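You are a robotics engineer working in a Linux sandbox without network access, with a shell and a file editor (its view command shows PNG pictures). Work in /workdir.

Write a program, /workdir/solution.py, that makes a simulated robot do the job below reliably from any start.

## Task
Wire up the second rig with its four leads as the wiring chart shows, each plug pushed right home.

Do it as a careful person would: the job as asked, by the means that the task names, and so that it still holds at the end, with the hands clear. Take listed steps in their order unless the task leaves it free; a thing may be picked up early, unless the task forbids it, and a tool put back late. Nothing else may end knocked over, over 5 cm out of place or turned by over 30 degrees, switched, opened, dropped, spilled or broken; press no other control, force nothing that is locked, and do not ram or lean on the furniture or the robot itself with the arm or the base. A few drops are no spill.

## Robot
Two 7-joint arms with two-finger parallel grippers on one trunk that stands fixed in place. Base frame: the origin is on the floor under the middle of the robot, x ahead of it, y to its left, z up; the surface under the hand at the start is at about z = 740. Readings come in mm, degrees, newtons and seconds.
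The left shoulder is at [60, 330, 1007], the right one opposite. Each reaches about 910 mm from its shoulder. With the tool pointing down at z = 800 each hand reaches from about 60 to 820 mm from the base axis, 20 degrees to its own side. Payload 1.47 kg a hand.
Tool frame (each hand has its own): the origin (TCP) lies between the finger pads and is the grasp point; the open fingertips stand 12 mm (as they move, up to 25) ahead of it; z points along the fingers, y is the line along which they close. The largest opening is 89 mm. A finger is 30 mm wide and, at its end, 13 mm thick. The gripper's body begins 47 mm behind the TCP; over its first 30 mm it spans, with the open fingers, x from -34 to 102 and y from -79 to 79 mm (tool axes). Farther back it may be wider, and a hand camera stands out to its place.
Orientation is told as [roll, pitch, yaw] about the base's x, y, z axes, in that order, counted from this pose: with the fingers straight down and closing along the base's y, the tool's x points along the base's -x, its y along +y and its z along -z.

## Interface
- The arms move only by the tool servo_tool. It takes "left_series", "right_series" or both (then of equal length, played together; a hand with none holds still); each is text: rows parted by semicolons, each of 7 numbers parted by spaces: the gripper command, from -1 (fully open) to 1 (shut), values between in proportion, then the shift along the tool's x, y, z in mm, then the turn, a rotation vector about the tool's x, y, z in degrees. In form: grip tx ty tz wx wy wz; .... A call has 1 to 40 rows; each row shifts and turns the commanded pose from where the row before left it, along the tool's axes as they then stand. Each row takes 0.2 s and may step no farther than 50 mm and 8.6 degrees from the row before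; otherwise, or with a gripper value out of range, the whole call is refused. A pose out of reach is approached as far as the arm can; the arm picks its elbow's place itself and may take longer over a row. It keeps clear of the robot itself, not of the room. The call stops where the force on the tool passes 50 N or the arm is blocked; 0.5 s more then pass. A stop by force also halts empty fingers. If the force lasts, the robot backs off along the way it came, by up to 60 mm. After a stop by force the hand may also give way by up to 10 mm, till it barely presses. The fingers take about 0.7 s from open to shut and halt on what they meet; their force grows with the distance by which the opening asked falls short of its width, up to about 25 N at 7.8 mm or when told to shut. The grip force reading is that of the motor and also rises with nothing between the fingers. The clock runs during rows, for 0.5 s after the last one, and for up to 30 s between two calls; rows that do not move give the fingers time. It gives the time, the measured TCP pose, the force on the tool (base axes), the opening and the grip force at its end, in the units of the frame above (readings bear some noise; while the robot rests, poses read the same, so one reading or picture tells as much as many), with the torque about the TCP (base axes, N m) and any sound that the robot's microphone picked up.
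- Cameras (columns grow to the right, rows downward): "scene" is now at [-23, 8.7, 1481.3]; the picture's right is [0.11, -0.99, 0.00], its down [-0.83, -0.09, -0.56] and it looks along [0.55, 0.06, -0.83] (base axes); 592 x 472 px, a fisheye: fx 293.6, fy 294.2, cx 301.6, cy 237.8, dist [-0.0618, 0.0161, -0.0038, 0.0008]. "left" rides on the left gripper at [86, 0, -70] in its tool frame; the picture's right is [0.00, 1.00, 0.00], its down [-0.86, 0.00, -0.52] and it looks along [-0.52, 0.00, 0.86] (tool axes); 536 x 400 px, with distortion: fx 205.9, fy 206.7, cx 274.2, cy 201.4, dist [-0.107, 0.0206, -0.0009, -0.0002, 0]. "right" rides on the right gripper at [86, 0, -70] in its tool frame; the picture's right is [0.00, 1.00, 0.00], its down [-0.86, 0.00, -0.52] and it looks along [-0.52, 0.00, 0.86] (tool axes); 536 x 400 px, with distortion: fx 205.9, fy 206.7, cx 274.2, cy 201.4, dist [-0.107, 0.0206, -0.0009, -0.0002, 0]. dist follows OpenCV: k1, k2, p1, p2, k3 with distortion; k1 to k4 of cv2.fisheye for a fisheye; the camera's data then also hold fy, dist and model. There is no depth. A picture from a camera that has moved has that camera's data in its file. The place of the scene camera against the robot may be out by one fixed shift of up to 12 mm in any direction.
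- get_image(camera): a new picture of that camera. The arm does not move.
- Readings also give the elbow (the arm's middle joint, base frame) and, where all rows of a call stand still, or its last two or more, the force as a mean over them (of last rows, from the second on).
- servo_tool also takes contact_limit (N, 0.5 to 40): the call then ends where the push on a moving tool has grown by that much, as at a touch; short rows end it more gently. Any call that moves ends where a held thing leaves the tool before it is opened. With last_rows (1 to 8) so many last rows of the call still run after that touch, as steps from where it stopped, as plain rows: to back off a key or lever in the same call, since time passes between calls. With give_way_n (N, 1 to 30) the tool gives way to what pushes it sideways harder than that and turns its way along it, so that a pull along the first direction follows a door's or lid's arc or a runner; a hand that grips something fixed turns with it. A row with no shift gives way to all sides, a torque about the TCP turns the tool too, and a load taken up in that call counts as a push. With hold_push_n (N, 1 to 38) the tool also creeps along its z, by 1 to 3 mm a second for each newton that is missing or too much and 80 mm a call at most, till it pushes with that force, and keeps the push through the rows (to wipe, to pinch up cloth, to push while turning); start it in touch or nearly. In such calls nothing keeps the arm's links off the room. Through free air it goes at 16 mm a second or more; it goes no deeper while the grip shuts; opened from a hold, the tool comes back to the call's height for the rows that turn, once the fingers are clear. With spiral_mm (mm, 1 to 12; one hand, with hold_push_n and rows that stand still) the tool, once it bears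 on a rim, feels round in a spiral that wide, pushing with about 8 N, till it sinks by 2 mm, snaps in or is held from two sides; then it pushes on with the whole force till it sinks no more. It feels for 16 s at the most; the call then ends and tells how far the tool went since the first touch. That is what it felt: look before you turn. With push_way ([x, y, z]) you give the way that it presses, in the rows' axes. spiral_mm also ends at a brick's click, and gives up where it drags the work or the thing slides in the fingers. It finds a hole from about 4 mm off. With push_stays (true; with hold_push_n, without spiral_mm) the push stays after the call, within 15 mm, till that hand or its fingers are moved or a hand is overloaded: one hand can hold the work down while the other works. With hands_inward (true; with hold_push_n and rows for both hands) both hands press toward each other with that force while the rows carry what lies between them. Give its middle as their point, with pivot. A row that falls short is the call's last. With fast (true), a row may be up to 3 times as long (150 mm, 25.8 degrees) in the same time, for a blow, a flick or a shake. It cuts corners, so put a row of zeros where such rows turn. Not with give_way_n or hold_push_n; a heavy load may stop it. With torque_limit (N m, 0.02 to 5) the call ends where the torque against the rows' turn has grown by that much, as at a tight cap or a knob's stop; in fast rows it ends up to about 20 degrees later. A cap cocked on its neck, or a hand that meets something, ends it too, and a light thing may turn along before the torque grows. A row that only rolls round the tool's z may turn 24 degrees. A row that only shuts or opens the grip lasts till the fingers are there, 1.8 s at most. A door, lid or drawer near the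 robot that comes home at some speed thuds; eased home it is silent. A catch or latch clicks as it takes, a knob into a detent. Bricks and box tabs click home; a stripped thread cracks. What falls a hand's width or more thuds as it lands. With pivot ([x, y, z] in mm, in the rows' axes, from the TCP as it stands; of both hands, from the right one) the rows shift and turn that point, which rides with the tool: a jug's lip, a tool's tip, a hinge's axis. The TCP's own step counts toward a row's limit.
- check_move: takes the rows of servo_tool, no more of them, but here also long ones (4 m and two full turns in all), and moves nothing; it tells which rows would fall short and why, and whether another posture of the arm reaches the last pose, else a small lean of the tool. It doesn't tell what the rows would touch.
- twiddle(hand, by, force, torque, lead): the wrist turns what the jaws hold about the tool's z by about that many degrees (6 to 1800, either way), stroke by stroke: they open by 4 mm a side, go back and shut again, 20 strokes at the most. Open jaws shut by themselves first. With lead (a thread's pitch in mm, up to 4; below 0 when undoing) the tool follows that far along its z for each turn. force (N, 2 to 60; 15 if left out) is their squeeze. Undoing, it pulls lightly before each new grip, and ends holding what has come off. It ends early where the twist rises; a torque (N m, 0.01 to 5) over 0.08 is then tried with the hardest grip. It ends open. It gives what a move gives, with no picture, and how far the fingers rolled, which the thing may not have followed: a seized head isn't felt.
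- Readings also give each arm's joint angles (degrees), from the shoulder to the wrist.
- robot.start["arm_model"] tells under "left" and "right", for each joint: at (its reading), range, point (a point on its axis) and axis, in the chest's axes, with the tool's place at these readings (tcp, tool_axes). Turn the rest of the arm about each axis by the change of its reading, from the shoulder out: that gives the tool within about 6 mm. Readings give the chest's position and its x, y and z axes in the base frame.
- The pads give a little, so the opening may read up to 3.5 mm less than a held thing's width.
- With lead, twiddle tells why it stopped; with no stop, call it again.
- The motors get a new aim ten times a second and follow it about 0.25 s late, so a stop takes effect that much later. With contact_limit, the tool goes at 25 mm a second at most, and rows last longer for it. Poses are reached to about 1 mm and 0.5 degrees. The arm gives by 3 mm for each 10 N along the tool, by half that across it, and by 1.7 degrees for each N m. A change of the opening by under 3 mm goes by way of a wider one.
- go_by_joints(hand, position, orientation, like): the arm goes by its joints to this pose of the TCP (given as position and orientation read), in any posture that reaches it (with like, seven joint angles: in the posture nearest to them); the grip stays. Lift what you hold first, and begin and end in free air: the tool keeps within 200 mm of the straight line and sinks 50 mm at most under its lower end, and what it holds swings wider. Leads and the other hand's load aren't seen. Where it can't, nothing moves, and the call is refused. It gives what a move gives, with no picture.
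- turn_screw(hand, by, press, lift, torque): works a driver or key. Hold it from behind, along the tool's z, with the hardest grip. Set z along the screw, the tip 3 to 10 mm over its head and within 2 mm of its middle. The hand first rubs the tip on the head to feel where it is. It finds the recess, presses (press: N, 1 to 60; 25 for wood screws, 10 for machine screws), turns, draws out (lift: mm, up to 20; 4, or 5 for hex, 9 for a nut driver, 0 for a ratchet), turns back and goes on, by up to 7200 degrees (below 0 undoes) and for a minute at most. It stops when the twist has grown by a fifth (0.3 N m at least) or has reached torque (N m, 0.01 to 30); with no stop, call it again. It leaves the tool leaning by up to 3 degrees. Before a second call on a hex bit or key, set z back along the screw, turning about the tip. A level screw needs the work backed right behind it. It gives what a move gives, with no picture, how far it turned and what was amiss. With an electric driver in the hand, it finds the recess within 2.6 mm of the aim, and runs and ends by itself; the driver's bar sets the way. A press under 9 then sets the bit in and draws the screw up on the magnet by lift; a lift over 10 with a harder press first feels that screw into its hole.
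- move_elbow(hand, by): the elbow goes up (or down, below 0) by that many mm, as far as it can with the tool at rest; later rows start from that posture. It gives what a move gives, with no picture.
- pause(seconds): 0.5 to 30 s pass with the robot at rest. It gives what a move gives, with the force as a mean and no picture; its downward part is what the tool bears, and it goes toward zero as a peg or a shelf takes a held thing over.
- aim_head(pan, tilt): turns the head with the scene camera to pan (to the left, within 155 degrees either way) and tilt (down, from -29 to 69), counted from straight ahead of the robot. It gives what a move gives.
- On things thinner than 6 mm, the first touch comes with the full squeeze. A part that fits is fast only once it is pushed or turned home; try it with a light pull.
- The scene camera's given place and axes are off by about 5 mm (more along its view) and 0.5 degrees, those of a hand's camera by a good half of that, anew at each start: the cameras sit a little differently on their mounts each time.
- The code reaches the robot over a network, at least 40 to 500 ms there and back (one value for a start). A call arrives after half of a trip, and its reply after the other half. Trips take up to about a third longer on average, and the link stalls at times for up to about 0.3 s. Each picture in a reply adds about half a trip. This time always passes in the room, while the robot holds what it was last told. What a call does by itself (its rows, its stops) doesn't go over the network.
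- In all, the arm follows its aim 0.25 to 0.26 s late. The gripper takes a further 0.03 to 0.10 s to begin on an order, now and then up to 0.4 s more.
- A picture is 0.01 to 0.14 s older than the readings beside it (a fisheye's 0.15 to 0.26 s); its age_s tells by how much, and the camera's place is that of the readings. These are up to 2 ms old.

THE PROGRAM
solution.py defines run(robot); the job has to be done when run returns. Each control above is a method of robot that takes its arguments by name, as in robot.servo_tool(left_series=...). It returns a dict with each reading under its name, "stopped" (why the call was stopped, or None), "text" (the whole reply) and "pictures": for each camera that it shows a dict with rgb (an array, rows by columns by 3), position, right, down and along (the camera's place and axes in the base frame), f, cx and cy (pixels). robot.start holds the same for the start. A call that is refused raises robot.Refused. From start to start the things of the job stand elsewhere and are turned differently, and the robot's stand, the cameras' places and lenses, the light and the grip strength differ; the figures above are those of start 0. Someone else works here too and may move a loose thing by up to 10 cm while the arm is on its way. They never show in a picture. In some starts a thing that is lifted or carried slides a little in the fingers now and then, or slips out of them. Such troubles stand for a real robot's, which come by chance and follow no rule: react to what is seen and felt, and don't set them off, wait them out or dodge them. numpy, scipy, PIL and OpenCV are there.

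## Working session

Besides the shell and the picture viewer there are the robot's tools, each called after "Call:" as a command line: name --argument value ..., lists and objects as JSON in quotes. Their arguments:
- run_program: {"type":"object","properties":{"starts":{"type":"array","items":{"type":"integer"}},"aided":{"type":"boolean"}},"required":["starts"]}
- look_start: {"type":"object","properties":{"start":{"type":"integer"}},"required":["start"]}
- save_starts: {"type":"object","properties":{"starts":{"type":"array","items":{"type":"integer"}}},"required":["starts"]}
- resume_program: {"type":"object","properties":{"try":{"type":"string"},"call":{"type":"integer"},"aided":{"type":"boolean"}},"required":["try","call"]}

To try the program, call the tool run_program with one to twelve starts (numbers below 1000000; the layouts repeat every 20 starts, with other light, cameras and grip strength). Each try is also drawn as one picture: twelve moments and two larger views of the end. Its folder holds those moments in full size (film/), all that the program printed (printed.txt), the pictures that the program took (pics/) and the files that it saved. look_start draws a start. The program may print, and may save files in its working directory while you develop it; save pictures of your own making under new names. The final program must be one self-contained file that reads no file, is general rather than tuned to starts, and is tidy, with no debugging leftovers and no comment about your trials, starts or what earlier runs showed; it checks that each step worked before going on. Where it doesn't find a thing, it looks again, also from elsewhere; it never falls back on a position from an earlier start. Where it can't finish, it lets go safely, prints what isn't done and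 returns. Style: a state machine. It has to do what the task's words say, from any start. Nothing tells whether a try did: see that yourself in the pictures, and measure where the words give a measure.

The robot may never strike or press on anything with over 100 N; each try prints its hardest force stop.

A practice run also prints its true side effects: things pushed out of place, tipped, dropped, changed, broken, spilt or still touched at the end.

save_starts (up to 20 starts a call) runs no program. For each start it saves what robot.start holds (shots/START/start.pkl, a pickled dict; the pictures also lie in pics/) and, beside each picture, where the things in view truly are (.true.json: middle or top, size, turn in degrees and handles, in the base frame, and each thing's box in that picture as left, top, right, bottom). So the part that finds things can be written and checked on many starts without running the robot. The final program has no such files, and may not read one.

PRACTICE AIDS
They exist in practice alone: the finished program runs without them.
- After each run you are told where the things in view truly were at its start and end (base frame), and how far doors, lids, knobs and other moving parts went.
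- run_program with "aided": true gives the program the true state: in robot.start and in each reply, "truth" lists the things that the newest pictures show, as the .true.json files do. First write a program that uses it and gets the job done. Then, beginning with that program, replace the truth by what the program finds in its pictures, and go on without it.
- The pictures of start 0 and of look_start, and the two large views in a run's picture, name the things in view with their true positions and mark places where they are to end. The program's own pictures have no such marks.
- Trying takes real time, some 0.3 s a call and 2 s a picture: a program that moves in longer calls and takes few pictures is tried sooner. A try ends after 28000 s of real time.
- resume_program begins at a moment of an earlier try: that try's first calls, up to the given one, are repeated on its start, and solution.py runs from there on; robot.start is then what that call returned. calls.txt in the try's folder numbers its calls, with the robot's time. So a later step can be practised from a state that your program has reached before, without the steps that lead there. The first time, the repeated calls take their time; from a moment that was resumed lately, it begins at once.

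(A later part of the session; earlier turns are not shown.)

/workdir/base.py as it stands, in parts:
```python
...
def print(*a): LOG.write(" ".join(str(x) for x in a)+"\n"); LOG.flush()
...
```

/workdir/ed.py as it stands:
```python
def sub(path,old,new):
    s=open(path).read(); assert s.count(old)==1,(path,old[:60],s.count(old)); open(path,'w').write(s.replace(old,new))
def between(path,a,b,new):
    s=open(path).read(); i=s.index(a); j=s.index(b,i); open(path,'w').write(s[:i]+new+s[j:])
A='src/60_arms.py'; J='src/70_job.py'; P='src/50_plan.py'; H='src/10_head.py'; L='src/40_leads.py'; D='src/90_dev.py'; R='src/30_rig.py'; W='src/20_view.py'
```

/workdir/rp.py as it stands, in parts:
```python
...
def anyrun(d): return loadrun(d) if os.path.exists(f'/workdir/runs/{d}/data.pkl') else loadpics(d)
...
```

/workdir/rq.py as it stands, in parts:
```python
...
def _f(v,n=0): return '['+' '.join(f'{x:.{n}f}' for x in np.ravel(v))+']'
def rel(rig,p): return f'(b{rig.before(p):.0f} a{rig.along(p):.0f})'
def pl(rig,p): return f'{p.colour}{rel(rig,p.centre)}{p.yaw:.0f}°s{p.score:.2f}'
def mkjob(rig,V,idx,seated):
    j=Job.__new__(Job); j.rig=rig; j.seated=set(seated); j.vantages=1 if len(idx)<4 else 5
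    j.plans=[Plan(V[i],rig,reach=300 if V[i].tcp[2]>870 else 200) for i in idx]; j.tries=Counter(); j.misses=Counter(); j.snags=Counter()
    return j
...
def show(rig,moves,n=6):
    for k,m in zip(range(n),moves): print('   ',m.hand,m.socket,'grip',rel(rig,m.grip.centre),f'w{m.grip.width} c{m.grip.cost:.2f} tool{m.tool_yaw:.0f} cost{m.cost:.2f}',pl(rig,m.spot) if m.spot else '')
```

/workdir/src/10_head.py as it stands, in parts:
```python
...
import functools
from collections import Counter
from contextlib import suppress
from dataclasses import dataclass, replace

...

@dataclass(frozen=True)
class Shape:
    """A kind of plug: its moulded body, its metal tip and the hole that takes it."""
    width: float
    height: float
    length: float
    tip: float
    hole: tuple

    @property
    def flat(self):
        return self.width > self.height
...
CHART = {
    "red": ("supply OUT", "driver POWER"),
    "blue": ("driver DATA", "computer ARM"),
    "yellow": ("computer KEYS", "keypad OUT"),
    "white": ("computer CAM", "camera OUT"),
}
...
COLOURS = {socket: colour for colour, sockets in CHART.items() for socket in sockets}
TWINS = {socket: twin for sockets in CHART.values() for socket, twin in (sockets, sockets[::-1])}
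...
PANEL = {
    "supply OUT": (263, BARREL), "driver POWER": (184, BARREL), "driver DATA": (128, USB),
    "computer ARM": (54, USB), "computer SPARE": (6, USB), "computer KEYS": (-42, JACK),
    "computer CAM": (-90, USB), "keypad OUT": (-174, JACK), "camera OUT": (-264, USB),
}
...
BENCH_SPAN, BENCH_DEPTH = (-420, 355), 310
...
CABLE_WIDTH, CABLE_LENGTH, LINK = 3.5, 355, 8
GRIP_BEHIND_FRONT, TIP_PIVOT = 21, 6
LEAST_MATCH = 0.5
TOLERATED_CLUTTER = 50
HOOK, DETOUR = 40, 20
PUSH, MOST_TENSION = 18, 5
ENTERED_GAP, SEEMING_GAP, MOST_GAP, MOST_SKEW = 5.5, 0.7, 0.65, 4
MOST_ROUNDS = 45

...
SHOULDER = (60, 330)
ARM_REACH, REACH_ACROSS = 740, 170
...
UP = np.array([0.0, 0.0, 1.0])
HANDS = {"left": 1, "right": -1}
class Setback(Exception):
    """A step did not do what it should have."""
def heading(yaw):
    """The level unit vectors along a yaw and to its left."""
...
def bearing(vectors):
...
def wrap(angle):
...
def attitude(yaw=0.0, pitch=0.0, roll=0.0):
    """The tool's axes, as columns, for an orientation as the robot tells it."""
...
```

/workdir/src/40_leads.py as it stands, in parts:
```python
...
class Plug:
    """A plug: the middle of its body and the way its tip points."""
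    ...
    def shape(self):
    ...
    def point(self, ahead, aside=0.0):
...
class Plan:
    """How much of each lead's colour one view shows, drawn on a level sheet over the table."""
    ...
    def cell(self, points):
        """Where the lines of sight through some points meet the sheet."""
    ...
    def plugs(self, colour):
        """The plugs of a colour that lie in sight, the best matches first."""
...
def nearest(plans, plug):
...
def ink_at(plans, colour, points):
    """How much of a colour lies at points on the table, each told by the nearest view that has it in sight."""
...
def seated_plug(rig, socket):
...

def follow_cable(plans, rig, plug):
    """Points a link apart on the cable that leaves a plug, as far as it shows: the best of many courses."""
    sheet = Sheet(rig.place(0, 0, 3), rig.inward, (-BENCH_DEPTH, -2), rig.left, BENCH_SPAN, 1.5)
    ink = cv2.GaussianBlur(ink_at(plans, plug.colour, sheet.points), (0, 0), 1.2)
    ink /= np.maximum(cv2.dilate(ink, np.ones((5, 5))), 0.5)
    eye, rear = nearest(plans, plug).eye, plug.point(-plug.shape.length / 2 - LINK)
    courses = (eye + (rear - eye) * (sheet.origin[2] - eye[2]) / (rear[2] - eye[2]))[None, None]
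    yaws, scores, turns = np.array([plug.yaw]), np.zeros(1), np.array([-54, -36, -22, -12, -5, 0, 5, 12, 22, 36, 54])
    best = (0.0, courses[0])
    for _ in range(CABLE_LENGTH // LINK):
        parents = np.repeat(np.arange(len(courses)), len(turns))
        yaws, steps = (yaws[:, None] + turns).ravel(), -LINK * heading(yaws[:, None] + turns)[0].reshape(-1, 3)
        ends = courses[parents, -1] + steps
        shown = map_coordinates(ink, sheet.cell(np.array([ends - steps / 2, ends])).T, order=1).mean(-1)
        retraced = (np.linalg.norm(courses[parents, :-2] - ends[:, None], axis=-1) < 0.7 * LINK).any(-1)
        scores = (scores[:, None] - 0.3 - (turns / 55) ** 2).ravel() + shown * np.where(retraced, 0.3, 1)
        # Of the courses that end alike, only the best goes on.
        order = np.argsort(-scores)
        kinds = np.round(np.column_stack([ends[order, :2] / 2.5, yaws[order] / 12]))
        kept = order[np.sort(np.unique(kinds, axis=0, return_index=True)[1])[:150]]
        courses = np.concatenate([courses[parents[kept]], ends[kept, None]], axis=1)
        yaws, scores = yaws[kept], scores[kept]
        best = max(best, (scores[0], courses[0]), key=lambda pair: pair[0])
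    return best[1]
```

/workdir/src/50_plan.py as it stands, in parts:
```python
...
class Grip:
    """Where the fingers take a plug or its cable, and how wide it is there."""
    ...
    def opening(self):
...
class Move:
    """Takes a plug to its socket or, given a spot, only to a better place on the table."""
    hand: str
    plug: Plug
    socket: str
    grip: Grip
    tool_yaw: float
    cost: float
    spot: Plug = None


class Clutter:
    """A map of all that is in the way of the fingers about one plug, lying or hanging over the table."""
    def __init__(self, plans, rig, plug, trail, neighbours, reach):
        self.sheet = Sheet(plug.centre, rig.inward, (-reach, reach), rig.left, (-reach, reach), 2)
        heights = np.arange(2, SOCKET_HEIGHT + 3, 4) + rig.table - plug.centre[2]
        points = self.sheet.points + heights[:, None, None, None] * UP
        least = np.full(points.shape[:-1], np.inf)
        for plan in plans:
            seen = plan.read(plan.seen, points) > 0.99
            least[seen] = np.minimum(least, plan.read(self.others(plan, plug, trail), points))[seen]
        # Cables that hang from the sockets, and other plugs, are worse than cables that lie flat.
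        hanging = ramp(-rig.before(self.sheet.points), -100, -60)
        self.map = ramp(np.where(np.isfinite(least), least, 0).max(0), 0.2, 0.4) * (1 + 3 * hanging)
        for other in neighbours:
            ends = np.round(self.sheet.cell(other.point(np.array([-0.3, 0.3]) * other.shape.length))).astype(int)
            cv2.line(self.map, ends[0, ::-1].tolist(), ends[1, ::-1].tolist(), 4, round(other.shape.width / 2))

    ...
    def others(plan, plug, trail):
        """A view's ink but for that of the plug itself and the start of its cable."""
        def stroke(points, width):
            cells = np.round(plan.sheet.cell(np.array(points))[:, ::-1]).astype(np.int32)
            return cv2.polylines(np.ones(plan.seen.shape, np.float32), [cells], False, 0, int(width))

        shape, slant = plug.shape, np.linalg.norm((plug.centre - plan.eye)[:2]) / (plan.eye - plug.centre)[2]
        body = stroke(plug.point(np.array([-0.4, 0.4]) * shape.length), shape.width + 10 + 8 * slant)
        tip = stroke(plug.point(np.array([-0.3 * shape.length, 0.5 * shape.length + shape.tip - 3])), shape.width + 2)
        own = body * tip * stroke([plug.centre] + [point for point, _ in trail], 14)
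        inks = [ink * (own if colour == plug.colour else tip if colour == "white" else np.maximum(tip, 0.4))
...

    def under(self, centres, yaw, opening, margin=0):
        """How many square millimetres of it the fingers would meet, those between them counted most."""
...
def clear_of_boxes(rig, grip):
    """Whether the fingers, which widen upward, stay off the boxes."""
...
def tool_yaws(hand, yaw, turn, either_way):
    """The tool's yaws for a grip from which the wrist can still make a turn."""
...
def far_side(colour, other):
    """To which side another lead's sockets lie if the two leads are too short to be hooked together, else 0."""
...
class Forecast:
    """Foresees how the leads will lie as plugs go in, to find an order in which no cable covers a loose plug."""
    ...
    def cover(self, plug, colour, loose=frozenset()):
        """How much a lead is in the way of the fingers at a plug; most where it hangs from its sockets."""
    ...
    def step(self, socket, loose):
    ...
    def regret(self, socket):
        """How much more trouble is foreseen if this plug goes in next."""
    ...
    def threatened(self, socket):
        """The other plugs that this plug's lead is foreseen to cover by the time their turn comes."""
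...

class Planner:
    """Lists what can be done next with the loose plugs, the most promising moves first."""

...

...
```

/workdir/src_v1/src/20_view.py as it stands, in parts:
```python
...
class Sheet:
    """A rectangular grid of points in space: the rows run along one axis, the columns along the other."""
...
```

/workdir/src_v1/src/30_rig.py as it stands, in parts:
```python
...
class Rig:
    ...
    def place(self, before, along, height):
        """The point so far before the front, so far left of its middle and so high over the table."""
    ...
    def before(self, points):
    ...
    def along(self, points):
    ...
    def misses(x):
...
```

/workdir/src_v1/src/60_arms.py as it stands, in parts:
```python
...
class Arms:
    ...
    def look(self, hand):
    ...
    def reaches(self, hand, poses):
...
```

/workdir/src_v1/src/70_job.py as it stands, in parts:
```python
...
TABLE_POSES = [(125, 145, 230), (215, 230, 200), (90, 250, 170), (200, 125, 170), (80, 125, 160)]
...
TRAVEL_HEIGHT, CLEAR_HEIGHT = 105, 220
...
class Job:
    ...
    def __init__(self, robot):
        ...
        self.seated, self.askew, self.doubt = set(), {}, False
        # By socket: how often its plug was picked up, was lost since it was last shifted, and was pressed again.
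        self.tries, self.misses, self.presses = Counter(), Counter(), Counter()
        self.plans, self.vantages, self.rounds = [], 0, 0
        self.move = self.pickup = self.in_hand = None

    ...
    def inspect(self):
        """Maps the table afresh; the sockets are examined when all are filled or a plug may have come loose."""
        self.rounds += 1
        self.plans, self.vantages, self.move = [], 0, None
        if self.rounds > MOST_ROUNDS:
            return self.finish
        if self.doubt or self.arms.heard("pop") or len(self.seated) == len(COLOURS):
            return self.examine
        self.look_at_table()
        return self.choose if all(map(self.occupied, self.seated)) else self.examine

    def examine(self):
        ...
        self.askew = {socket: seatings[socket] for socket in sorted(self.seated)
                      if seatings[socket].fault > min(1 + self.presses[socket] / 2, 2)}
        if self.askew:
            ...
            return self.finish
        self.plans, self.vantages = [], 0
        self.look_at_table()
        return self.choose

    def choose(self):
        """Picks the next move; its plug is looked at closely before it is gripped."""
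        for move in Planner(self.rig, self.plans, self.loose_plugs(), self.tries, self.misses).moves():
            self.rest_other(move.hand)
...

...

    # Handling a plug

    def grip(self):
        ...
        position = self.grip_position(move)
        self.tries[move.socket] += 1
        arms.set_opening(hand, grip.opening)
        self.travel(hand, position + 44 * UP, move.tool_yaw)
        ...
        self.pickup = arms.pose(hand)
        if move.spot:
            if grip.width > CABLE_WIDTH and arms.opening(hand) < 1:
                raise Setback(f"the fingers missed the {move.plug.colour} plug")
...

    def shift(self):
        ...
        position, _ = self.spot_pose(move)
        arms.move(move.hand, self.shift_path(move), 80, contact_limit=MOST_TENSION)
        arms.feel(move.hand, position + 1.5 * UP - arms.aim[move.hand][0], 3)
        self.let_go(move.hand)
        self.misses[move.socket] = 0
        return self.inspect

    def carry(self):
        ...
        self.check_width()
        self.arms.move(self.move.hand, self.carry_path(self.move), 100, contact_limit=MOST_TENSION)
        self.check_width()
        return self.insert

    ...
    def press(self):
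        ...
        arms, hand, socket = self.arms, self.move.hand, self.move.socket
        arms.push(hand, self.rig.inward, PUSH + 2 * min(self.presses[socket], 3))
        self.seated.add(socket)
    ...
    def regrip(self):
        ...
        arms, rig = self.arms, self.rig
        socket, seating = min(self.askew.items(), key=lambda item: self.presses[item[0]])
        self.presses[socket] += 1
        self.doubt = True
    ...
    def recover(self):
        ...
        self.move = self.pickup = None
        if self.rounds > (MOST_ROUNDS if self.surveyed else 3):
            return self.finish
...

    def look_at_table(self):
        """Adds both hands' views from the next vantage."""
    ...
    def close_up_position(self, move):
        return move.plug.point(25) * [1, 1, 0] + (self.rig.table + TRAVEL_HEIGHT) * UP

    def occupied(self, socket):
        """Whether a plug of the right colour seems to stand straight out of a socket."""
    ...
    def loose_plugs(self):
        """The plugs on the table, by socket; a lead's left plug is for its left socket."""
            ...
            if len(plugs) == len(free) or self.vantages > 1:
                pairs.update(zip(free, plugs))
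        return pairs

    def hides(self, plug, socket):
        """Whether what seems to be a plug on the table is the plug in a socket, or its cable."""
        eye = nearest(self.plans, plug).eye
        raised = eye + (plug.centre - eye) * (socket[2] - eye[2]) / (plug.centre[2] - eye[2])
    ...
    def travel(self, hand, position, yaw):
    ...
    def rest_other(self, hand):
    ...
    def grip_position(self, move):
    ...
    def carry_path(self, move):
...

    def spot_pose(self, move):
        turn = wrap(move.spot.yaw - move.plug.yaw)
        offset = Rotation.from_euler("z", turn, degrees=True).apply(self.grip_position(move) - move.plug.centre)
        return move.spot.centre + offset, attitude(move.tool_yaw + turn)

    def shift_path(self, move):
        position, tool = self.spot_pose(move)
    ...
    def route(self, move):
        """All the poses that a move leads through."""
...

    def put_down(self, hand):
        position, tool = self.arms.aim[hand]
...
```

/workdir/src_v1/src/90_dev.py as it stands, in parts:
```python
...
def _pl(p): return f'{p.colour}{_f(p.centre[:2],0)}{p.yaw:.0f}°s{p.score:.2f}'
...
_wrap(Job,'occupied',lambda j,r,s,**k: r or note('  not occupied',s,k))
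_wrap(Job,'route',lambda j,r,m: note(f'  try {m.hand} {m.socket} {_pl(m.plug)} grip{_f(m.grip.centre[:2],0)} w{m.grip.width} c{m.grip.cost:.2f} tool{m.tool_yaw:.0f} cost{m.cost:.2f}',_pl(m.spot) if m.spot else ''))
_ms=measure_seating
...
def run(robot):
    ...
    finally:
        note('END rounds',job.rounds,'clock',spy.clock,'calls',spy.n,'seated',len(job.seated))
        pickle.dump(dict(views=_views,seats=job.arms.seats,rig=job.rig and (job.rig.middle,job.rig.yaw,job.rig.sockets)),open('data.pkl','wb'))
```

View /workdir/v/a.png

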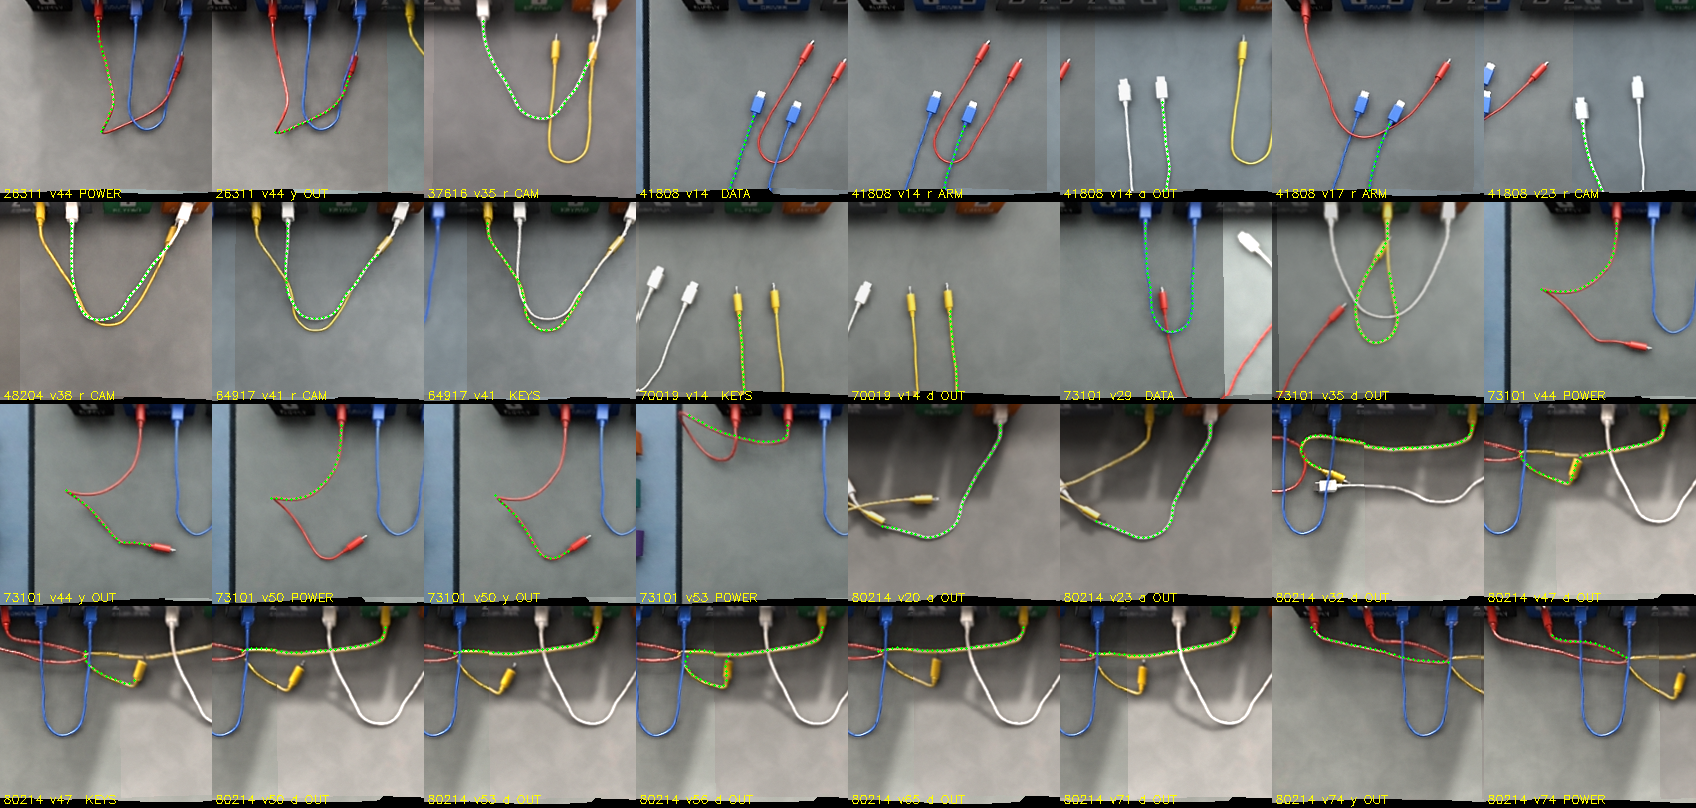

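```bash
cd /workdir && cat > e51.py <<'EOF'
from ed import *
s=open(L).read(); s=s[:s.index('def follow_cable(')]+'''class Cables:
    """Follows the leads' cables over the bench, in points a link apart."""

    def __init__(self, plans, rig):
        self.plans = plans
        self.sheet = Sheet(rig.place(0, 0, 3), rig.inward, (-BENCH_DEPTH, -2), rig.left, BENCH_SPAN, 1.5)
        self.inks = {colour: ink_at(plans, colour, self.sheet.points) for colour in CHART}

    def read(self, layer, points):
        return map_coordinates(layer, np.moveaxis(self.sheet.cell(points), -1, 0), order=1)

    def follow(self, plug):
        """The cable that leaves a plug, as far as it shows: the best of many courses that grow link by link."""
        ink = cv2.GaussianBlur(self.inks[plug.colour], (0, 0), 1.2)
        ink /= np.maximum(cv2.dilate(ink, np.ones((5, 5))), 0.5)
        eye, rear = nearest(self.plans, plug).eye, plug.point(-plug.shape.length / 2 - LINK)
        courses = (eye + (rear - eye) * (self.sheet.origin[2] - eye[2]) / (rear[2] - eye[2]))[None, None]
        yaws, scores, best = np.array([plug.yaw]), np.zeros(1), (0.0, courses[0])
        turns = np.array([-54, -36, -22, -12, -5, 0, 5, 12, 22, 36, 54])
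        for _ in range(CABLE_LENGTH // LINK):
            parents, yaws = np.repeat(np.arange(len(courses)), len(turns)), (yaws[:, None] + turns).ravel()
            ends = courses[parents, -1] - LINK * heading(yaws)[0]
            shown = (self.read(ink, ends) + self.read(ink, (ends + courses[parents, -1]) / 2)) / 2
            retraced = (np.linalg.norm(courses[parents, :-2] - ends[:, None], axis=-1) < 0.7 * LINK).any(-1)
            scores = (scores[:, None] - 0.3 - (turns / 55) ** 2).ravel() + shown * np.where(retraced, 0.3, 1)
            # Of the courses that end alike, only the best goes on.
            order = np.argsort(-scores)
            kinds = np.round(np.column_stack([ends[order, :2] / 2.5, yaws[order] / 12])) @ [1e6, 1e3, 1]
            kept = order[np.sort(np.unique(kinds, return_index=True)[1])[:120]]
            courses = np.concatenate([courses[parents[kept]], ends[kept, None]], axis=1)
            yaws, scores = yaws[kept], scores[kept]
            best = max(best, (scores[0], courses[0]), key=lambda pair: pair[0])
        return best[1]

    def between(self, plug, twin):
        """A whole cable, followed from both of its plugs; where it does not show, it is taken to run straight."""
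        first, second = self.follow(plug), self.follow(twin)
        gaps = np.linalg.norm(first[:, None] - second, axis=-1)
        lengths = gaps + LINK * np.add.outer(np.arange(len(first)), np.arange(len(second)))
        i, j = np.unravel_index(np.argmin(gaps + 0.2 * np.abs(lengths - CABLE_LENGTH)), gaps.shape)
        bridge = np.linspace(first[i], second[j], round(gaps[i, j] / LINK) + 1)
        return np.concatenate([first[:i], bridge, second[:j][::-1]])

    def far_end(self, plug):
        """Where a lead's other plug must be if it cannot be made out; its score is nil."""
        course = self.follow(plug)
        yaw = float(bearing(course[-1] - course[-3:][0]))
        return Plug(plug.colour, course[-1] + (plug.shape.length / 2 + LINK) * heading(yaw)[0], yaw, 0)


'''
open(L,'w').write(s)
sub(H,'from collections import Counter\n','')
sub(H,'from dataclasses import dataclass, replace','from dataclasses import dataclass, field, replace')
sub(H,'MOST_ROUNDS = 45','MOST_IDLE_ROUNDS = 36')
sub(P,'''@dataclass
class Move:''','''@dataclass
class Spot:
    """Where a plug will lie once the fingers have gone to a goal and made a turn."""
    plug: Plug
    goal: np.ndarray
    turn: float
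    cost: float = 0.0


@dataclass
class Move:''')
sub(P,'''    spot: Plug = None
''','''    spot: Spot = None


@dataclass
class Record:
    """What has been tried with the plug for one socket."""
    grips: list = field(default_factory=list)
    misses: int = 0  # setbacks since it was last shifted
    snags: int = 0  # moves in which a cable held it back
    presses: int = 0  # times that it was pressed again
''')
sub(P,'''        self.sheet = Sheet(plug.centre, rig.inward, (-reach, reach), rig.left, (-reach, reach), 2)
''','''        around = np.array([-reach, reach])
        self.sheet = Sheet(rig.place(0, 0, plug.centre[2] - rig.table),
                           rig.inward, np.clip(around - rig.before(plug.centre), -BENCH_DEPTH, 0),
                           rig.left, np.clip(around + rig.along(plug.centre), *BENCH_SPAN), 2)
''')
sub(P,'''but for that of the plug itself and the start of its cable."""''','''but for that of the plug itself and the given part of its cable."""''')
sub(P,'stroke([plug.centre] + [point for point, _ in trail], 14)','stroke([plug.centre, *trail], 14)')
s=open(P).read(); s=s[:s.index('class Planner:')]+'''def trail_behind(joints, goals):
    """Where the joints of a chain on the table come to lie as the first is drawn straight to each goal."""
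    chain = np.repeat(joints[:, None], len(goals), axis=1)
    for share in np.linspace(0.05, 1, 20):
        chain[0] = joints[0] + share * (goals - joints[0])
        for i, length in enumerate(np.linalg.norm(np.diff(joints, axis=0), axis=1)):
            link = chain[i + 1] - chain[i]
            chain[i + 1] = chain[i] + link * length / np.maximum(np.linalg.norm(link, axis=1, keepdims=True), length)
    return chain


class Planner:
    """Lists what can be done next with the loose plugs, the most promising moves first."""

    def __init__(self, rig, plans, pairs, seated, records):
        self.rig, self.plans, self.pairs, self.seated, self.records = rig, plans, pairs, seated, records
        self.cables, self.forecast, self.clutter, self.trails = Cables(plans, rig), Forecast(rig, pairs), None, {}
        ends = {socket: seated_plug(rig, socket) for socket in seated} | pairs
        for socket, plug in ends.items():
            if TWINS[socket] in self.trails:
                self.trails[socket] = self.trails[TWINS[socket]][::-1]
            elif TWINS[socket] in ends:
                self.trails[socket] = self.cables.between(plug, ends[TWINS[socket]])
            else:
                self.trails[socket] = self.cables.follow(plug)
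        self.hooks = {socket: self.hook(socket) for socket in pairs}

    def moves(self):
        """Plain insertions, then shifts of plugs that have none, then insertions that may hook leads together."""
        insertions = self.gather(self.insertions, self.pairs, 56)
        for move in insertions:
            if move.cost < DETOUR:
                yield from self.gather(self.clearances, self.forecast.threatened(move.socket), 120)
                yield move
        shifts = self.gather(self.lifts, self.pairs, 210) + self.gather(self.drags, self.pairs, 400, None)
        for shift in shifts:
            needless = any(move.socket == shift.socket for move in insertions) and not self.caught(shift.socket)
            shift.cost += DETOUR + 2 * self.tries(shift.socket) + HOOK * needless + self.staleness(shift)
        yield from sorted(shifts + [move for move in insertions if move.cost >= DETOUR], key=lambda move: move.cost)

    def gather(self, kind, sockets, reach, own_links=14):
        """All moves of a kind for some plugs, the cheapest first.

        The clutter is mapped within a reach of each plug, leaving out so many links of its own cable.
        """
        moves = []
        for socket in sockets:
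            plug = self.pairs[socket]
            neighbours = [other for other in self.pairs.values() if other is not plug]
            self.clutter = Clutter(self.plans, self.rig, plug, self.trails[socket][:own_links], neighbours, reach)
            moves += [replace(move, cost=move.cost + self.tries(socket) / 2) for move in kind(socket, plug)]
        return sorted((move for move in moves if np.isfinite(move.cost)), key=lambda move: move.cost)

    # What stands in the way

    def tries(self, socket):
        return len(self.records[socket].grips)

    def staleness(self, move):
        """A cost for gripping where the fingers have been before."""
        distances = np.array([np.linalg.norm(move.grip.centre - old.centre) for old in self.records[move.socket].grips])
        return 1.5 * np.sum(np.exp(-(distances / 20) ** 2))

    def fenced(self, socket, start=None):
        """Whether a plug's way to its socket leads over a lead that it must not be hooked to."""
        plug = self.pairs[socket]
        way = np.linspace(plug.centre if start is None else start, self.rig.place(75, PANEL[socket][0], 3), 200)
        return any(self.cables.read(ink, way).max() > 0.5
                   for colour, ink in self.cables.inks.items() if far_side(plug.colour, colour))

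    def hook(self, socket):
        """The link at which the cable of a lead's last loose plug may be hooked to another lead, or None.

        A lead whose sockets are far off must not touch it at all; any other is blamed only after some snags.
        """
        if TWINS[socket] not in self.seated:
            return None
        trail, record, far, near = self.trails[socket][:-14], self.records[socket], [], []
        for other, course in self.trails.items():
            if COLOURS[other] != COLOURS[socket]:
                touching = np.flatnonzero(np.linalg.norm(trail[:, None] - course, axis=-1).min(1) < LINK)
                (far if far_side(COLOURS[socket], COLOURS[other]) else near).extend(touching)
        return max(far) if far else min(near) if near and record.snags > 1 and record.misses else None

    def caught(self, socket):
        return self.fenced(socket) or self.hooks[socket] is not None

    def threaded(self, socket, link=0, goal=None):
        """A cost for as much of a lead as is still through its hook, if need be after a link is drawn to a goal."""
        hook = self.hooks[socket]
        if hook is None:
            return 0
        drawn = np.linalg.norm(goal - self.trails[socket][hook]) - LINK * (link - hook) if link > hook else 0
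        return max(LINK * hook + 70 - drawn, 0) / 5

    def threat(self, plug):
        """How much the other leads that are still to be plugged in would cover a plug."""
        pending = {other.colour for other in self.pairs.values()} - {plug.colour}
        return sum(self.forecast.cover(plug, colour) for colour in pending)

    def crowding(self, plug, margin):
        return float(self.clutter.under(plug.centre, plug.yaw, 28, margin)) / TOLERATED_CLUTTER

    def stretch(self, hand, *places):
        """A cost that grows as a hand has to reach farther from its shoulder."""
        shoulder = np.array([SHOULDER[0], HANDS[hand] * SHOULDER[1]])
        distance = max(np.linalg.norm(place[:2] - shoulder) for place in places)
        across = max(-HANDS[hand] * self.rig.along(place) for place in places)
        return distance / 1000 if distance < ARM_REACH and across < REACH_ACROSS else np.inf

    # Grips

    def grip(self, centre, yaw, width, cost):
        grip = Grip(centre, yaw, width, cost)
        grip.cost += float(self.clutter.under(centre, yaw, grip.opening)) / TOLERATED_CLUTTER
        return grip if clear_of_boxes(self.rig, grip) else replace(grip, cost=np.inf)

    def body_grip(self, plug, ahead, cost):
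        return self.grip(plug.point(ahead), plug.yaw, plug.shape.width, cost if plug.score > LEAST_MATCH else np.inf)

    def lifting_grips(self, plug):
        grips = [self.body_grip(plug, ahead, abs(ahead) / 60) for ahead in range(-21, 22, 7)]
        return sorted(grips, key=lambda grip: grip.cost)

    def cable_grip(self, plug, trail, link):
        """A grip on a link of a cable: best near the plug, where it runs straight and well away from itself."""
        piece = trail[link - 2:link + 3]
        centre, rest = piece.mean(0), np.delete(trail, slice(max(link - 4, 0), link + 5), axis=0)
        cost = (0.5 + link / 25 + (np.linalg.norm(centre - trail[link]) / 2) ** 2
                + 0.5 * np.sum(np.linalg.norm(rest - centre, axis=1) < 22))
        shown = self.cables.read(self.cables.inks[plug.colour], piece).mean() > 0.4
        return self.grip(centre, float(bearing(piece[0] - piece[-1])), CABLE_WIDTH, cost if shown else np.inf)

    # Kinds of moves

    def insertions(self, socket, plug):
        """Moves that take a plug straight to its socket; after two misses it is shifted first."""
        grips = [self.body_grip(plug, plug.shape.length / 2 - GRIP_BEHIND_FRONT - back, back / 25)
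                 for back in (0, 3.5, 7)]
        grip = min(grips, key=lambda grip: grip.cost)
        if grip.cost > max(1, self.tries(socket) - 2) or self.records[socket].misses >= 2:
            return
        cost = grip.cost + 5 * max(0.75 - plug.score, 0) + self.forecast.regret(socket) + HOOK * self.caught(socket)
        for hand in HANDS:
            stretch = self.stretch(hand, plug.centre, self.rig.sockets[socket])
            for tool_yaw in tool_yaws(hand, plug.yaw, wrap(self.rig.yaw - plug.yaw), False):
                yield Move(hand, plug, socket, grip, tool_yaw, cost + stretch)

    def clearances(self, socket, plug):
        """Moves that lift a plug, while it still lies free, a short way out of the path of a lead that is to come."""
        grip = self.lifting_grips(plug)[0]
        if grip.cost < 1 and self.tries(socket) < 2 and not self.caught(socket):
            spots = [spot for spot in self.lifted_spots(plug, grip, plug.yaw, 65)
                     if self.threat(spot.plug) < 0.7 and self.crowding(spot.plug, 4) < 0.5]
            yield from self.shifts(socket, grip, spots, 0)

    def lifts(self, socket, plug):
        """Moves that lift a plug to a clear spot; they are of little use if it is caught or has snagged."""
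        record = self.records[socket]
        cost = self.threaded(socket) / 3 + 10 * self.fenced(socket) + 2 * min(record.snags, record.misses)
        for grip in self.lifting_grips(plug)[:2]:
            yield from self.shifts(socket, grip, self.lifted_spots(plug, grip, self.rig.yaw, 180), cost)

    def drags(self, socket, plug):
        """Moves that draw a plug by its cable to a clear spot, or out of a hook."""
        trail = self.trails[socket]
        links = range(3, len(trail) - 12, 2) if TWINS[socket] in self.seated else range(3, min(len(trail) - 2, 13))
        for link in links:
            grip = self.cable_grip(plug, trail, link)
            if grip.cost < 12:
                yield from self.shifts(socket, grip, self.dragged_spots(socket, grip, link), 0)

    def shifts(self, socket, grip, spots, cost):
        """The moves from a grip to the spot that the plug is easiest to take from: free, near and in line."""
        plug, rig, rated = self.pairs[socket], self.rig, []
        # A lead that is loose at both ends is kept farther from the table's edge.
        farthest = 235 if TWINS[socket] in self.seated else 205
        for spot in spots:
            centre = spot.plug.centre
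            if rig.before(centre) < farthest and abs(rig.along(centre)) < 290:
                spot.cost += (self.crowding(spot.plug, 14) + 2 * self.threat(spot.plug)
                              + np.linalg.norm(centre - plug.centre) / 100 + abs(wrap(spot.plug.yaw - rig.yaw)) / 90
                              + abs(rig.along(centre) - PANEL[socket][0]) / 150 + max(55 - rig.before(centre), 0) / 3)
                rated.append(spot)
        best = [replace(spot, cost=spot.cost + 5 * self.fenced(socket, spot.plug.centre))
                for spot in sorted(rated, key=lambda spot: spot.cost)[:30]]
        for spot in sorted(best, key=lambda spot: spot.cost)[:2]:
            for hand in HANDS:
                total = cost + grip.cost + spot.cost / 3 + self.stretch(hand, grip.centre, spot.goal)
                for tool_yaw in tool_yaws(hand, grip.yaw, spot.turn, True):
                    yield Move(hand, plug, socket, grip, tool_yaw, total + abs(tool_yaw) / 900, spot)

    # Spots

    def lifted_spots(self, plug, grip, yaw, reach):
        """Where within a reach a plug may be set down at a yaw; not far back, whence its cable would push it."""
        centres = Sheet(plug.centre, self.rig.inward, (-135, 135), self.rig.left, (-150, 150), 15).points
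        fit = (((centres - plug.centre) @ heading(plug.yaw)[0] > -35) & (self.rig.before(centres) > 55)
               & (np.linalg.norm(centres - plug.centre, axis=-1) < reach))
        offset = (grip.centre - plug.centre) @ heading(plug.yaw)[0] * heading(yaw)[0]
        return [Spot(Plug(plug.colour, centre, yaw), centre + offset, wrap(yaw - plug.yaw)) for centre in centres[fit]]

    def dragged_spots(self, socket, grip, link):
        """Where a plug trails to as a link of its cable is drawn back, as far as the table and the other end allow."""
        plug, trail, rig = self.pairs[socket], self.trails[socket], self.rig
        ways = heading(grip.yaw + np.arange(-90, 91, 15))[0]
        goals = grip.centre - np.multiply.outer(np.arange(30, 240, 20), ways).reshape(-1, 3)
        fit = (rig.before(goals) > 60) & (rig.before(goals) < 275) & (np.abs(rig.along(goals)) < 310)
        if TWINS[socket] in self.seated:
            fit &= np.linalg.norm(goals - trail[-1], axis=1) < LINK * (len(trail) - link) - 45
        joints = np.vstack([grip.centre, trail[link:2:-7][1:], plug.centre])
        chain = trail_behind(joints, goals[fit])
        turns = wrap(bearing(np.diff(chain, axis=0)) - bearing(np.diff(joints, axis=0))[:, None])
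        return [Spot(Plug(plug.colour, centre, wrap(plug.yaw + swing)), goal, turn, self.threaded(socket, link, goal))
                for centre, goal, turn, swing in zip(chain[-1], chain[0], turns[0], turns[-1])]


'''
open(P,'w').write(s)
between(J,'        # By socket: how often','        self.move = self.pickup = self.in_hand','''        self.records = {socket: Record() for socket in COLOURS}
        self.plans, self.close_ups, self.vantages = [], [], 0
        self.most_seated = self.idle_rounds = 0
''')
sub(J,'''        self.rounds += 1
        self.plans, self.vantages, self.move = [], 0, None
        if self.rounds > MOST_ROUNDS:
            return self.finish
''','''        self.move = None
        self.idle_rounds = 0 if len(self.seated) > self.most_seated else self.idle_rounds + 1
        self.most_seated = max(self.most_seated, len(self.seated))
        if self.idle_rounds > MOST_IDLE_ROUNDS:
            return self.finish
''')
sub(J,'''        self.look_at_table()
        return self.choose if all(''','''        self.map_table()
        return self.choose if all(''')
sub(J,'''        self.plans, self.vantages = [], 0
        self.look_at_table()
''','''        self.map_table()
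''')
sub(J,'min(1 + self.presses[socket] / 2, 2)','min(1 + self.records[socket].presses / 2, 2)')
between(J,'        for move in Planner(','    # Handling a plug','''        for move in Planner(self.rig, self.plans, self.loose_plugs(), self.seated, self.records).moves():
            self.rest_other(move.hand)
            if self.arms.reaches(move.hand, self.route(move)):
                self.move = move
                known = any(np.linalg.norm(move.grip.centre - place) < 40 for place in self.close_ups)
                return self.grip if known else self.peer
        if self.vantages == len(TABLE_POSES):
            self.idle_rounds, self.doubt = self.idle_rounds + 8, True
            return self.inspect
        self.look_at_table()
        return self.choose

    def peer(self):
        """Looks from close by at the place that is to be gripped."""
        move = self.move
        self.travel(move.hand, self.close_up_position(move), move.tool_yaw)
        plan = Plan(self.arms.look(move.hand), self.rig, reach=200)
        self.plans.append(plan)
        self.close_ups.append(move.grip.centre)
        expected = move.plug.score > 0.7 and plan.distance(move.plug) < 220 and not self.records[move.socket].misses
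        if expected and plan.fit(move.plug, [0]).score < LEAST_MATCH:
            raise Setback(f"the {move.plug.colour} plug is not where it was seen")
        return self.choose

''')
sub(J,'''        self.tries[move.socket] += 1
''','''        self.records[move.socket].grips.append(grip)
''')
sub(J,'''        if move.spot:
            if grip.width > CABLE_WIDTH and arms.opening(hand) < 1:''','''        if arms.opening(hand) > grip.width + 2.5:
            raise Setback(f"the fingers hold more than the {move.plug.colour} lead")
        if move.spot:
            if grip.width > CABLE_WIDTH and arms.opening(hand) < 1:''')
sub(J,'''        arms.move(move.hand, self.shift_path(move), 80, contact_limit=MOST_TENSION)
''','''        self.haul(self.shift_path(move))
''')
sub(J,'self.misses[move.socket] = 0','self.records[move.socket].misses = 0')
sub(J,'''        self.arms.move(self.move.hand, self.carry_path(self.move), 100, contact_limit=MOST_TENSION)
''','''        self.haul(self.carry_path(self.move))
''')
sub(J,'min(self.presses[socket], 3)','min(self.records[socket].presses, 3)')
sub(J,'''key=lambda item: self.presses[item[0]])
        self.presses[socket] += 1''','''key=lambda item: self.records[item[0]].presses)
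        self.records[socket].presses += 1''')
sub(J,'''        self.rounds += 1
        if self.move:
            self.misses[self.move.socket] += 1''','''        self.idle_rounds += 1
        if self.move:
            self.records[self.move.socket].misses += 1''')
sub(J,'if self.rounds > (MOST_ROUNDS if','if self.idle_rounds > (MOST_IDLE_ROUNDS if')
sub(J,'''    def look_at_table(self):''','''    def map_table(self):
        self.plans, self.close_ups, self.vantages = [], [], 0
        self.look_at_table()

    def look_at_table(self):''')
sub(J,'''        return move.plug.point(25) * [1, 1, 0] + (self.rig.table + TRAVEL_HEIGHT) * UP''','''        place = move.grip.centre + 32 * heading(move.tool_yaw)[0]
        return place * [1, 1, 0] + (self.rig.table + TRAVEL_HEIGHT) * UP''')
sub(J,'''                pairs.update(zip(free, plugs))
        return pairs
''','''                pairs.update(zip(free, plugs))
            if len(plugs) + 1 == len(free) and self.vantages == len(TABLE_POSES):
                twin = plugs[0] if plugs else seated_plug(self.rig, TWINS[free[0]])
                pairs[free[-1]] = Cables(self.plans, self.rig).far_end(twin)
        return pairs
''')
between(J,'    def spot_pose(','    def shift_path','''    def spot_pose(self, move):
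        return move.spot.goal * [1, 1, 0] + self.grip_position(move) * UP, attitude(move.tool_yaw + move.spot.turn)

''')
sub(J,'''    def put_down(self, hand):''','''    def haul(self, path):
        """Moves what the hand holds along a path, and stops if a cable holds it back."""
        try:
            self.arms.move(self.move.hand, path, 90, contact_limit=MOST_TENSION)
        except Setback as setback:
            record = self.records[self.move.socket]
            record.snags, record.misses = record.snags + 1, record.misses + 1
            raise Setback(f"the {self.move.plug.colour} lead was held back") from setback

    def put_down(self, hand):''')
sub(D,"_pl(m.spot) if m.spot","_pl(m.spot.plug)+_f(m.spot.goal[:2],0) if m.spot")
sub(D,"job.rounds,","job.idle_rounds,")
sub('rq.py',"j.tries=Counter(); j.misses=Counter(); j.snags=Counter()","j.records={s:Record() for s in COLOURS}")
sub('rq.py',"pl(rig,m.spot) if m.spot","pl(rig,m.spot.plug)+rel(rig,m.spot.goal)+f't{m.spot.turn:.0f}' if m.spot")
EOF
python3 e51.py && cat > t43.py <<'EOF'
from rq import *
def case(d,sets):
    rig,V=anyrun(d)
    for idx in sets:
        j=mkjob(rig,V,idx,[]); j.seated={s for s in COLOURS if j.occupied(s)}; t0=time.time()
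        pairs=j.loose_plugs(); P=Planner(rig,j.plans,pairs,j.seated,j.records); t1=time.time()
        print(d,list(idx)[:3],{s[-5:]:pl(rig,p) for s,p in pairs.items()},'hooks',{s[-5:]:int(h) for s,h in P.hooks.items() if h is not None}); show(rig,P.moves(),2); print('    time %.1f %.1f'%(t1-t0,time.time()-t1))
case('028_start91507',[[45,46,47],range(45,55)])
case('028_start41808',[[48,49],[48,49,50]])
case('028_start80214',[[17,18],[23,24],[26,27],[38,39],[50,51]])
case('028_start64917',[[38,39]])
case('028_start48204',[[35,36]])
case('028_start26311',[[50,51]])
EOF
python3 t43.py; grep -h -A12 '^GRIP' runs/025*/log.txt | grep -B1 '^SHIFT' | grep -o ' w[0-9.]* ' | sort -k1.3n | tr -d '\n'
```

```text
028_start91507 [45, 46, 47] {'r CAM': 'white(b47 a-31)27°s0.86'} hooks {}
    right computer CAM grip (b142 a-110) w3.5 c1.02 tool-131 cost22.24 white(b98 a-110)75°s1.00(b99 a-233)t52
    right computer CAM grip (b142 a-110) w3.5 c1.02 tool-131 cost22.26 white(b110 a-118)68°s1.00(b133 a-239)t39
    time 1.2 1.9
028_start91507 [45, 46, 47] {'r CAM': 'white(b47 a-31)27°s0.86'} hooks {}
    right computer CAM grip (b132 a-99) w3.5 c1.11 tool-124 cost22.34 white(b88 a-108)85°s1.00(b75 a-216)t58
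    right computer CAM grip (b141 a-112) w3.5 c1.14 tool-133 cost22.36 white(b99 a-112)73°s1.00(b104 a-236)t49
    time 2.9 2.0
028_start41808 [48, 49] {'r ARM': 'blue(b14 a89)-7°s0.75'} hooks {}
    left computer ARM grip (b106 a181) w3.5 c1.48 tool-45 cost22.42 blue(b60 a114)25°s1.00(b183 a103)t76
    left computer ARM grip (b106 a181) w3.5 c1.48 tool-45 cost22.58 blue(b59 a119)15°s1.00(b183 a136)t59
    time 1.1 1.8
028_start41808 [48, 49, 50] {'r ARM': 'blue(b14 a90)-7°s0.87'} hooks {}
    left computer ARM grip (b46 a109) w3.5 c1.12 tool104 cost22.13 blue(b59 a104)15°s1.00(b96 a110)t22
    left computer ARM grip (b106 a179) w3.5 c1.13 tool-51 cost22.14 blue(b68 a118)24°s1.00(b191 a109)t71
    time 1.7 0.9
028_start80214 [17, 18] {'POWER': 'red(b36 a34)4°s0.83', ' DATA': 'blue(b219 a181)-6°s0.93', 'r ARM': 'blue(b226 a121)-8°s0.95', ' KEYS': 'yellow(b166 a-88)-94°s0.79', 'd OUT': 'yellow(b210 a-107)-97°s0.71', 'r CAM': 'white(b145 a-20)20°s0.86', 'a OUT': 'white(b121 a-69)7°s0.96'} hooks {'POWER': 16}
    right camera OUT grip (b129 a-71) w17 c0.00 tool7 cost0.57 
    left computer ARM grip (b234 a122) w17 c0.00 tool-8 cost4.98 
    time 1.9 0.1
028_start80214 [23, 24] {'POWER': 'red(b44 a-7)-14°s0.86', ' DATA': 'blue(b219 a181)-6°s0.93', 'r ARM': 'blue(b226 a121)-7°s0.95', ' KEYS': 'yellow(b109 a11)72°s0.68', 'r CAM': 'white(b113 a-27)42°s0.68'} hooks {}
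    left driver POWER grip (b51 a-5) w12 c0.00 tool-14 cost0.60 
    left computer ARM grip (b234 a122) w17 c0.00 tool-7 cost3.65 
    time 1.7 0.1
028_start80214 [26, 27] {' DATA': 'blue(b219 a181)-6°s0.92', 'r ARM': 'blue(b226 a121)-7°s0.95', ' KEYS': 'yellow(b102 a44)-111°s0.71', 'r CAM': 'white(b117 a59)90°s0.95'} hooks {' KEYS': 7}
    left driver DATA grip (b227 a182) w17 c0.00 tool-6 cost4.44 
    left computer ARM grip (b234 a122) w17 c0.00 tool-7 cost6.61 
    time 1.8 0.1
028_start80214 [38, 39] {' KEYS': 'yellow(b100 a44)-111°s0.64'} hooks {' KEYS': 8}
    right computer KEYS grip (b53 a-16) w3.5 c1.44 tool-100 cost22.86 yellow(b90 a-11)120°s1.00(b134 a-188)t-11
    right computer KEYS grip (b53 a-16) w3.5 c1.44 tool-100 cost22.86 yellow(b91 a-30)115°s1.00(b142 a-206)t-11
    time 1.4 0.5
028_start80214 [50, 51] {' KEYS': 'yellow(b95 a-31)-30°s0.79'} hooks {}
    right computer KEYS grip (b102 a-27) w12 c0.00 tool-30 cost0.64 
    left computer KEYS grip (b102 a-27) w12 c0.00 tool-30 cost0.66 
    time 1.3 0.0
028_start64917 [38, 39] {'d OUT': 'yellow(b43 a-250)-19°s0.86'} hooks {}
    right keypad OUT grip (b113 a-222) w3.5 c5.56 tool-30 cost26.67 yellow(b75 a-171)-83°s1.00(b81 a-96)t-64
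    right keypad OUT grip (b113 a-222) w3.5 c5.56 tool-30 cost26.69 yellow(b74 a-189)-78°s1.00(b86 a-115)t-59
    time 1.1 0.5
028_start48204 [35, 36] {'d OUT': 'yellow(b38 a-246)-16°s0.86'} hooks {}
    right keypad OUT grip (b109 a-221) w3.5 c5.36 tool-27 cost26.45 yellow(b71 a-187)-75°s1.00(b86 a-114)t-59
    right keypad OUT grip (b109 a-221) w3.5 c5.36 tool-27 cost26.51 yellow(b73 a-169)-80°s1.00(b81 a-94)t-64
    time 1.0 0.5
028_start26311 [50, 51] {'y OUT': 'red(b88 a58)-17°s0.65'} hooks {}
    left supply OUT grip (b165 a102) w3.5 c1.47 tool121 cost22.92 red(b176 a184)-54°s1.00(b211 a266)t-37
    left supply OUT grip (b165 a102) w3.5 c1.47 tool121 cost22.93 red(b150 a185)-66°s1.00(b167 a272)t-49
    time 1.1 0.6
 w0.0  w0.0  w0.2  w1.9  w2.0  w2.3  w2.3  w2.6  w3.1  w11.7  w11.8  w11.9  w11.9  w11.9  w11.9  w11.9  w11.9  w11.9  w11.9  w12.0  w12.0  w12.0  w12.0  w12.0  w12.0  w12.1  w12.1  w12.1  w12.1  w12.2  w12.2  w12.2  w12.3  w16.8  w16.9  w17.0  w17.1  w17.1  w17.1  w17.2  w17.2  w17.2  w17.2  w17.5 
```

```bash
cd /workdir && cat > t44.py <<'EOF'
from rq import *
def case(d,sets):
    rig,V=anyrun(d)
    for idx in sets:
        j=mkjob(rig,V,idx,[]); j.seated={s for s in COLOURS if j.occupied(s)}
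        pairs=j.loose_plugs(); P=Planner(rig,j.plans,pairs,j.seated,j.records); F=P.forecast
        print(d,list(idx)[:3])
        ins={m.socket:m for m in P.gather(P.insertions,pairs,56)[::-1]}
        for s,p in pairs.items():
            print(f'  {s:14s}{pl(rig,p):32s} regret {F.regret(s):.1f} step {F.step(s,frozenset(pairs)):.1f} cost',f'{ins[s].cost:.1f}' if s in ins else '-', [t[-5:] for t in F.threatened(s)])
        show(rig,P.moves(),1)
if __name__=='__main__':
    case('028_start91507',[[26,27]])
    case('028_start64917',[[14,15]])
    case('028_start48204',[[20,21]])
EOF
python3 t44.py
```

```text
028_start91507 [26, 27]
  supply OUT    red(b126 a68)5°s0.91             regret 0.0 step 1.5 cost - []
  driver POWER  red(b120 a8)5°s0.92              regret 3.0 step 3.2 cost 43.5 []
  computer KEYS yellow(b86 a-175)-11°s0.95       regret 5.8 step 2.6 cost 6.3 ['r CAM']
  keypad OUT    yellow(b141 a-278)-18°s0.94      regret 8.4 step 8.6 cost 8.9 []
  computer CAM  white(b53 a-50)36°s0.97          regret 0.1 step 0.1 cost 0.6 []
    right computer CAM grip (b59 a-55) w17 c0.00 tool36 cost0.62 
028_start64917 [14, 15]
  supply OUT    red(b127 a46)-5°s0.85            regret 0.2 step 0.0 cost 0.7 [' DATA']
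  driver POWER  red(b133 a-13)-5°s0.90           regret 4.2 step 4.1 cost 4.7 [' DATA']
  driver DATA   blue(b152 a192)13°s0.83          regret 6.9 step 6.9 cost 7.5 ['y OUT']
  computer ARM  blue(b138 a134)12°s0.84          regret 0.0 step 0.0 cost 0.6 ['y OUT']
  computer KEYS yellow(b82 a-195)25°s0.89        regret 5.6 step 3.7 cost 6.2 ['a OUT', 'r CAM']
  keypad OUT    yellow(b54 a-249)24°s0.88        regret 5.8 step 5.8 cost 6.3 []
  computer CAM  white(b108 a-86)-23°s0.99        regret 0.6 step 0.6 cost 1.1 ['d OUT']
  camera OUT    white(b132 a-141)-24°s0.98       regret 0.0 step 0.0 cost 0.5 ['d OUT']
    right camera OUT grip (b140 a-138) w17 c0.00 tool-24 cost0.51 
028_start48204 [20, 21]
  driver DATA   blue(b52 a292)-24°s0.82          regret 3.0 step 4.2 cost - []
  computer ARM  blue(b79 a239)-25°s0.89          regret 0.0 step 1.8 cost - []
  computer KEYS yellow(b87 a-196)34°s0.93        regret 0.3 step 0.1 cost 1.0 ['a OUT', 'r CAM']
  keypad OUT    yellow(b53 a-246)33°s0.89        regret 5.7 step 5.6 cost 6.2 []
  computer CAM  white(b124 a-81)12°s0.98         regret 0.5 step 0.5 cost 1.1 ['d OUT']
  camera OUT    white(b112 a-140)11°s0.99        regret 0.0 step 0.1 cost 0.5 ['d OUT']
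    right camera OUT grip (b120 a-141) w17 c0.00 tool11 cost0.53 
```

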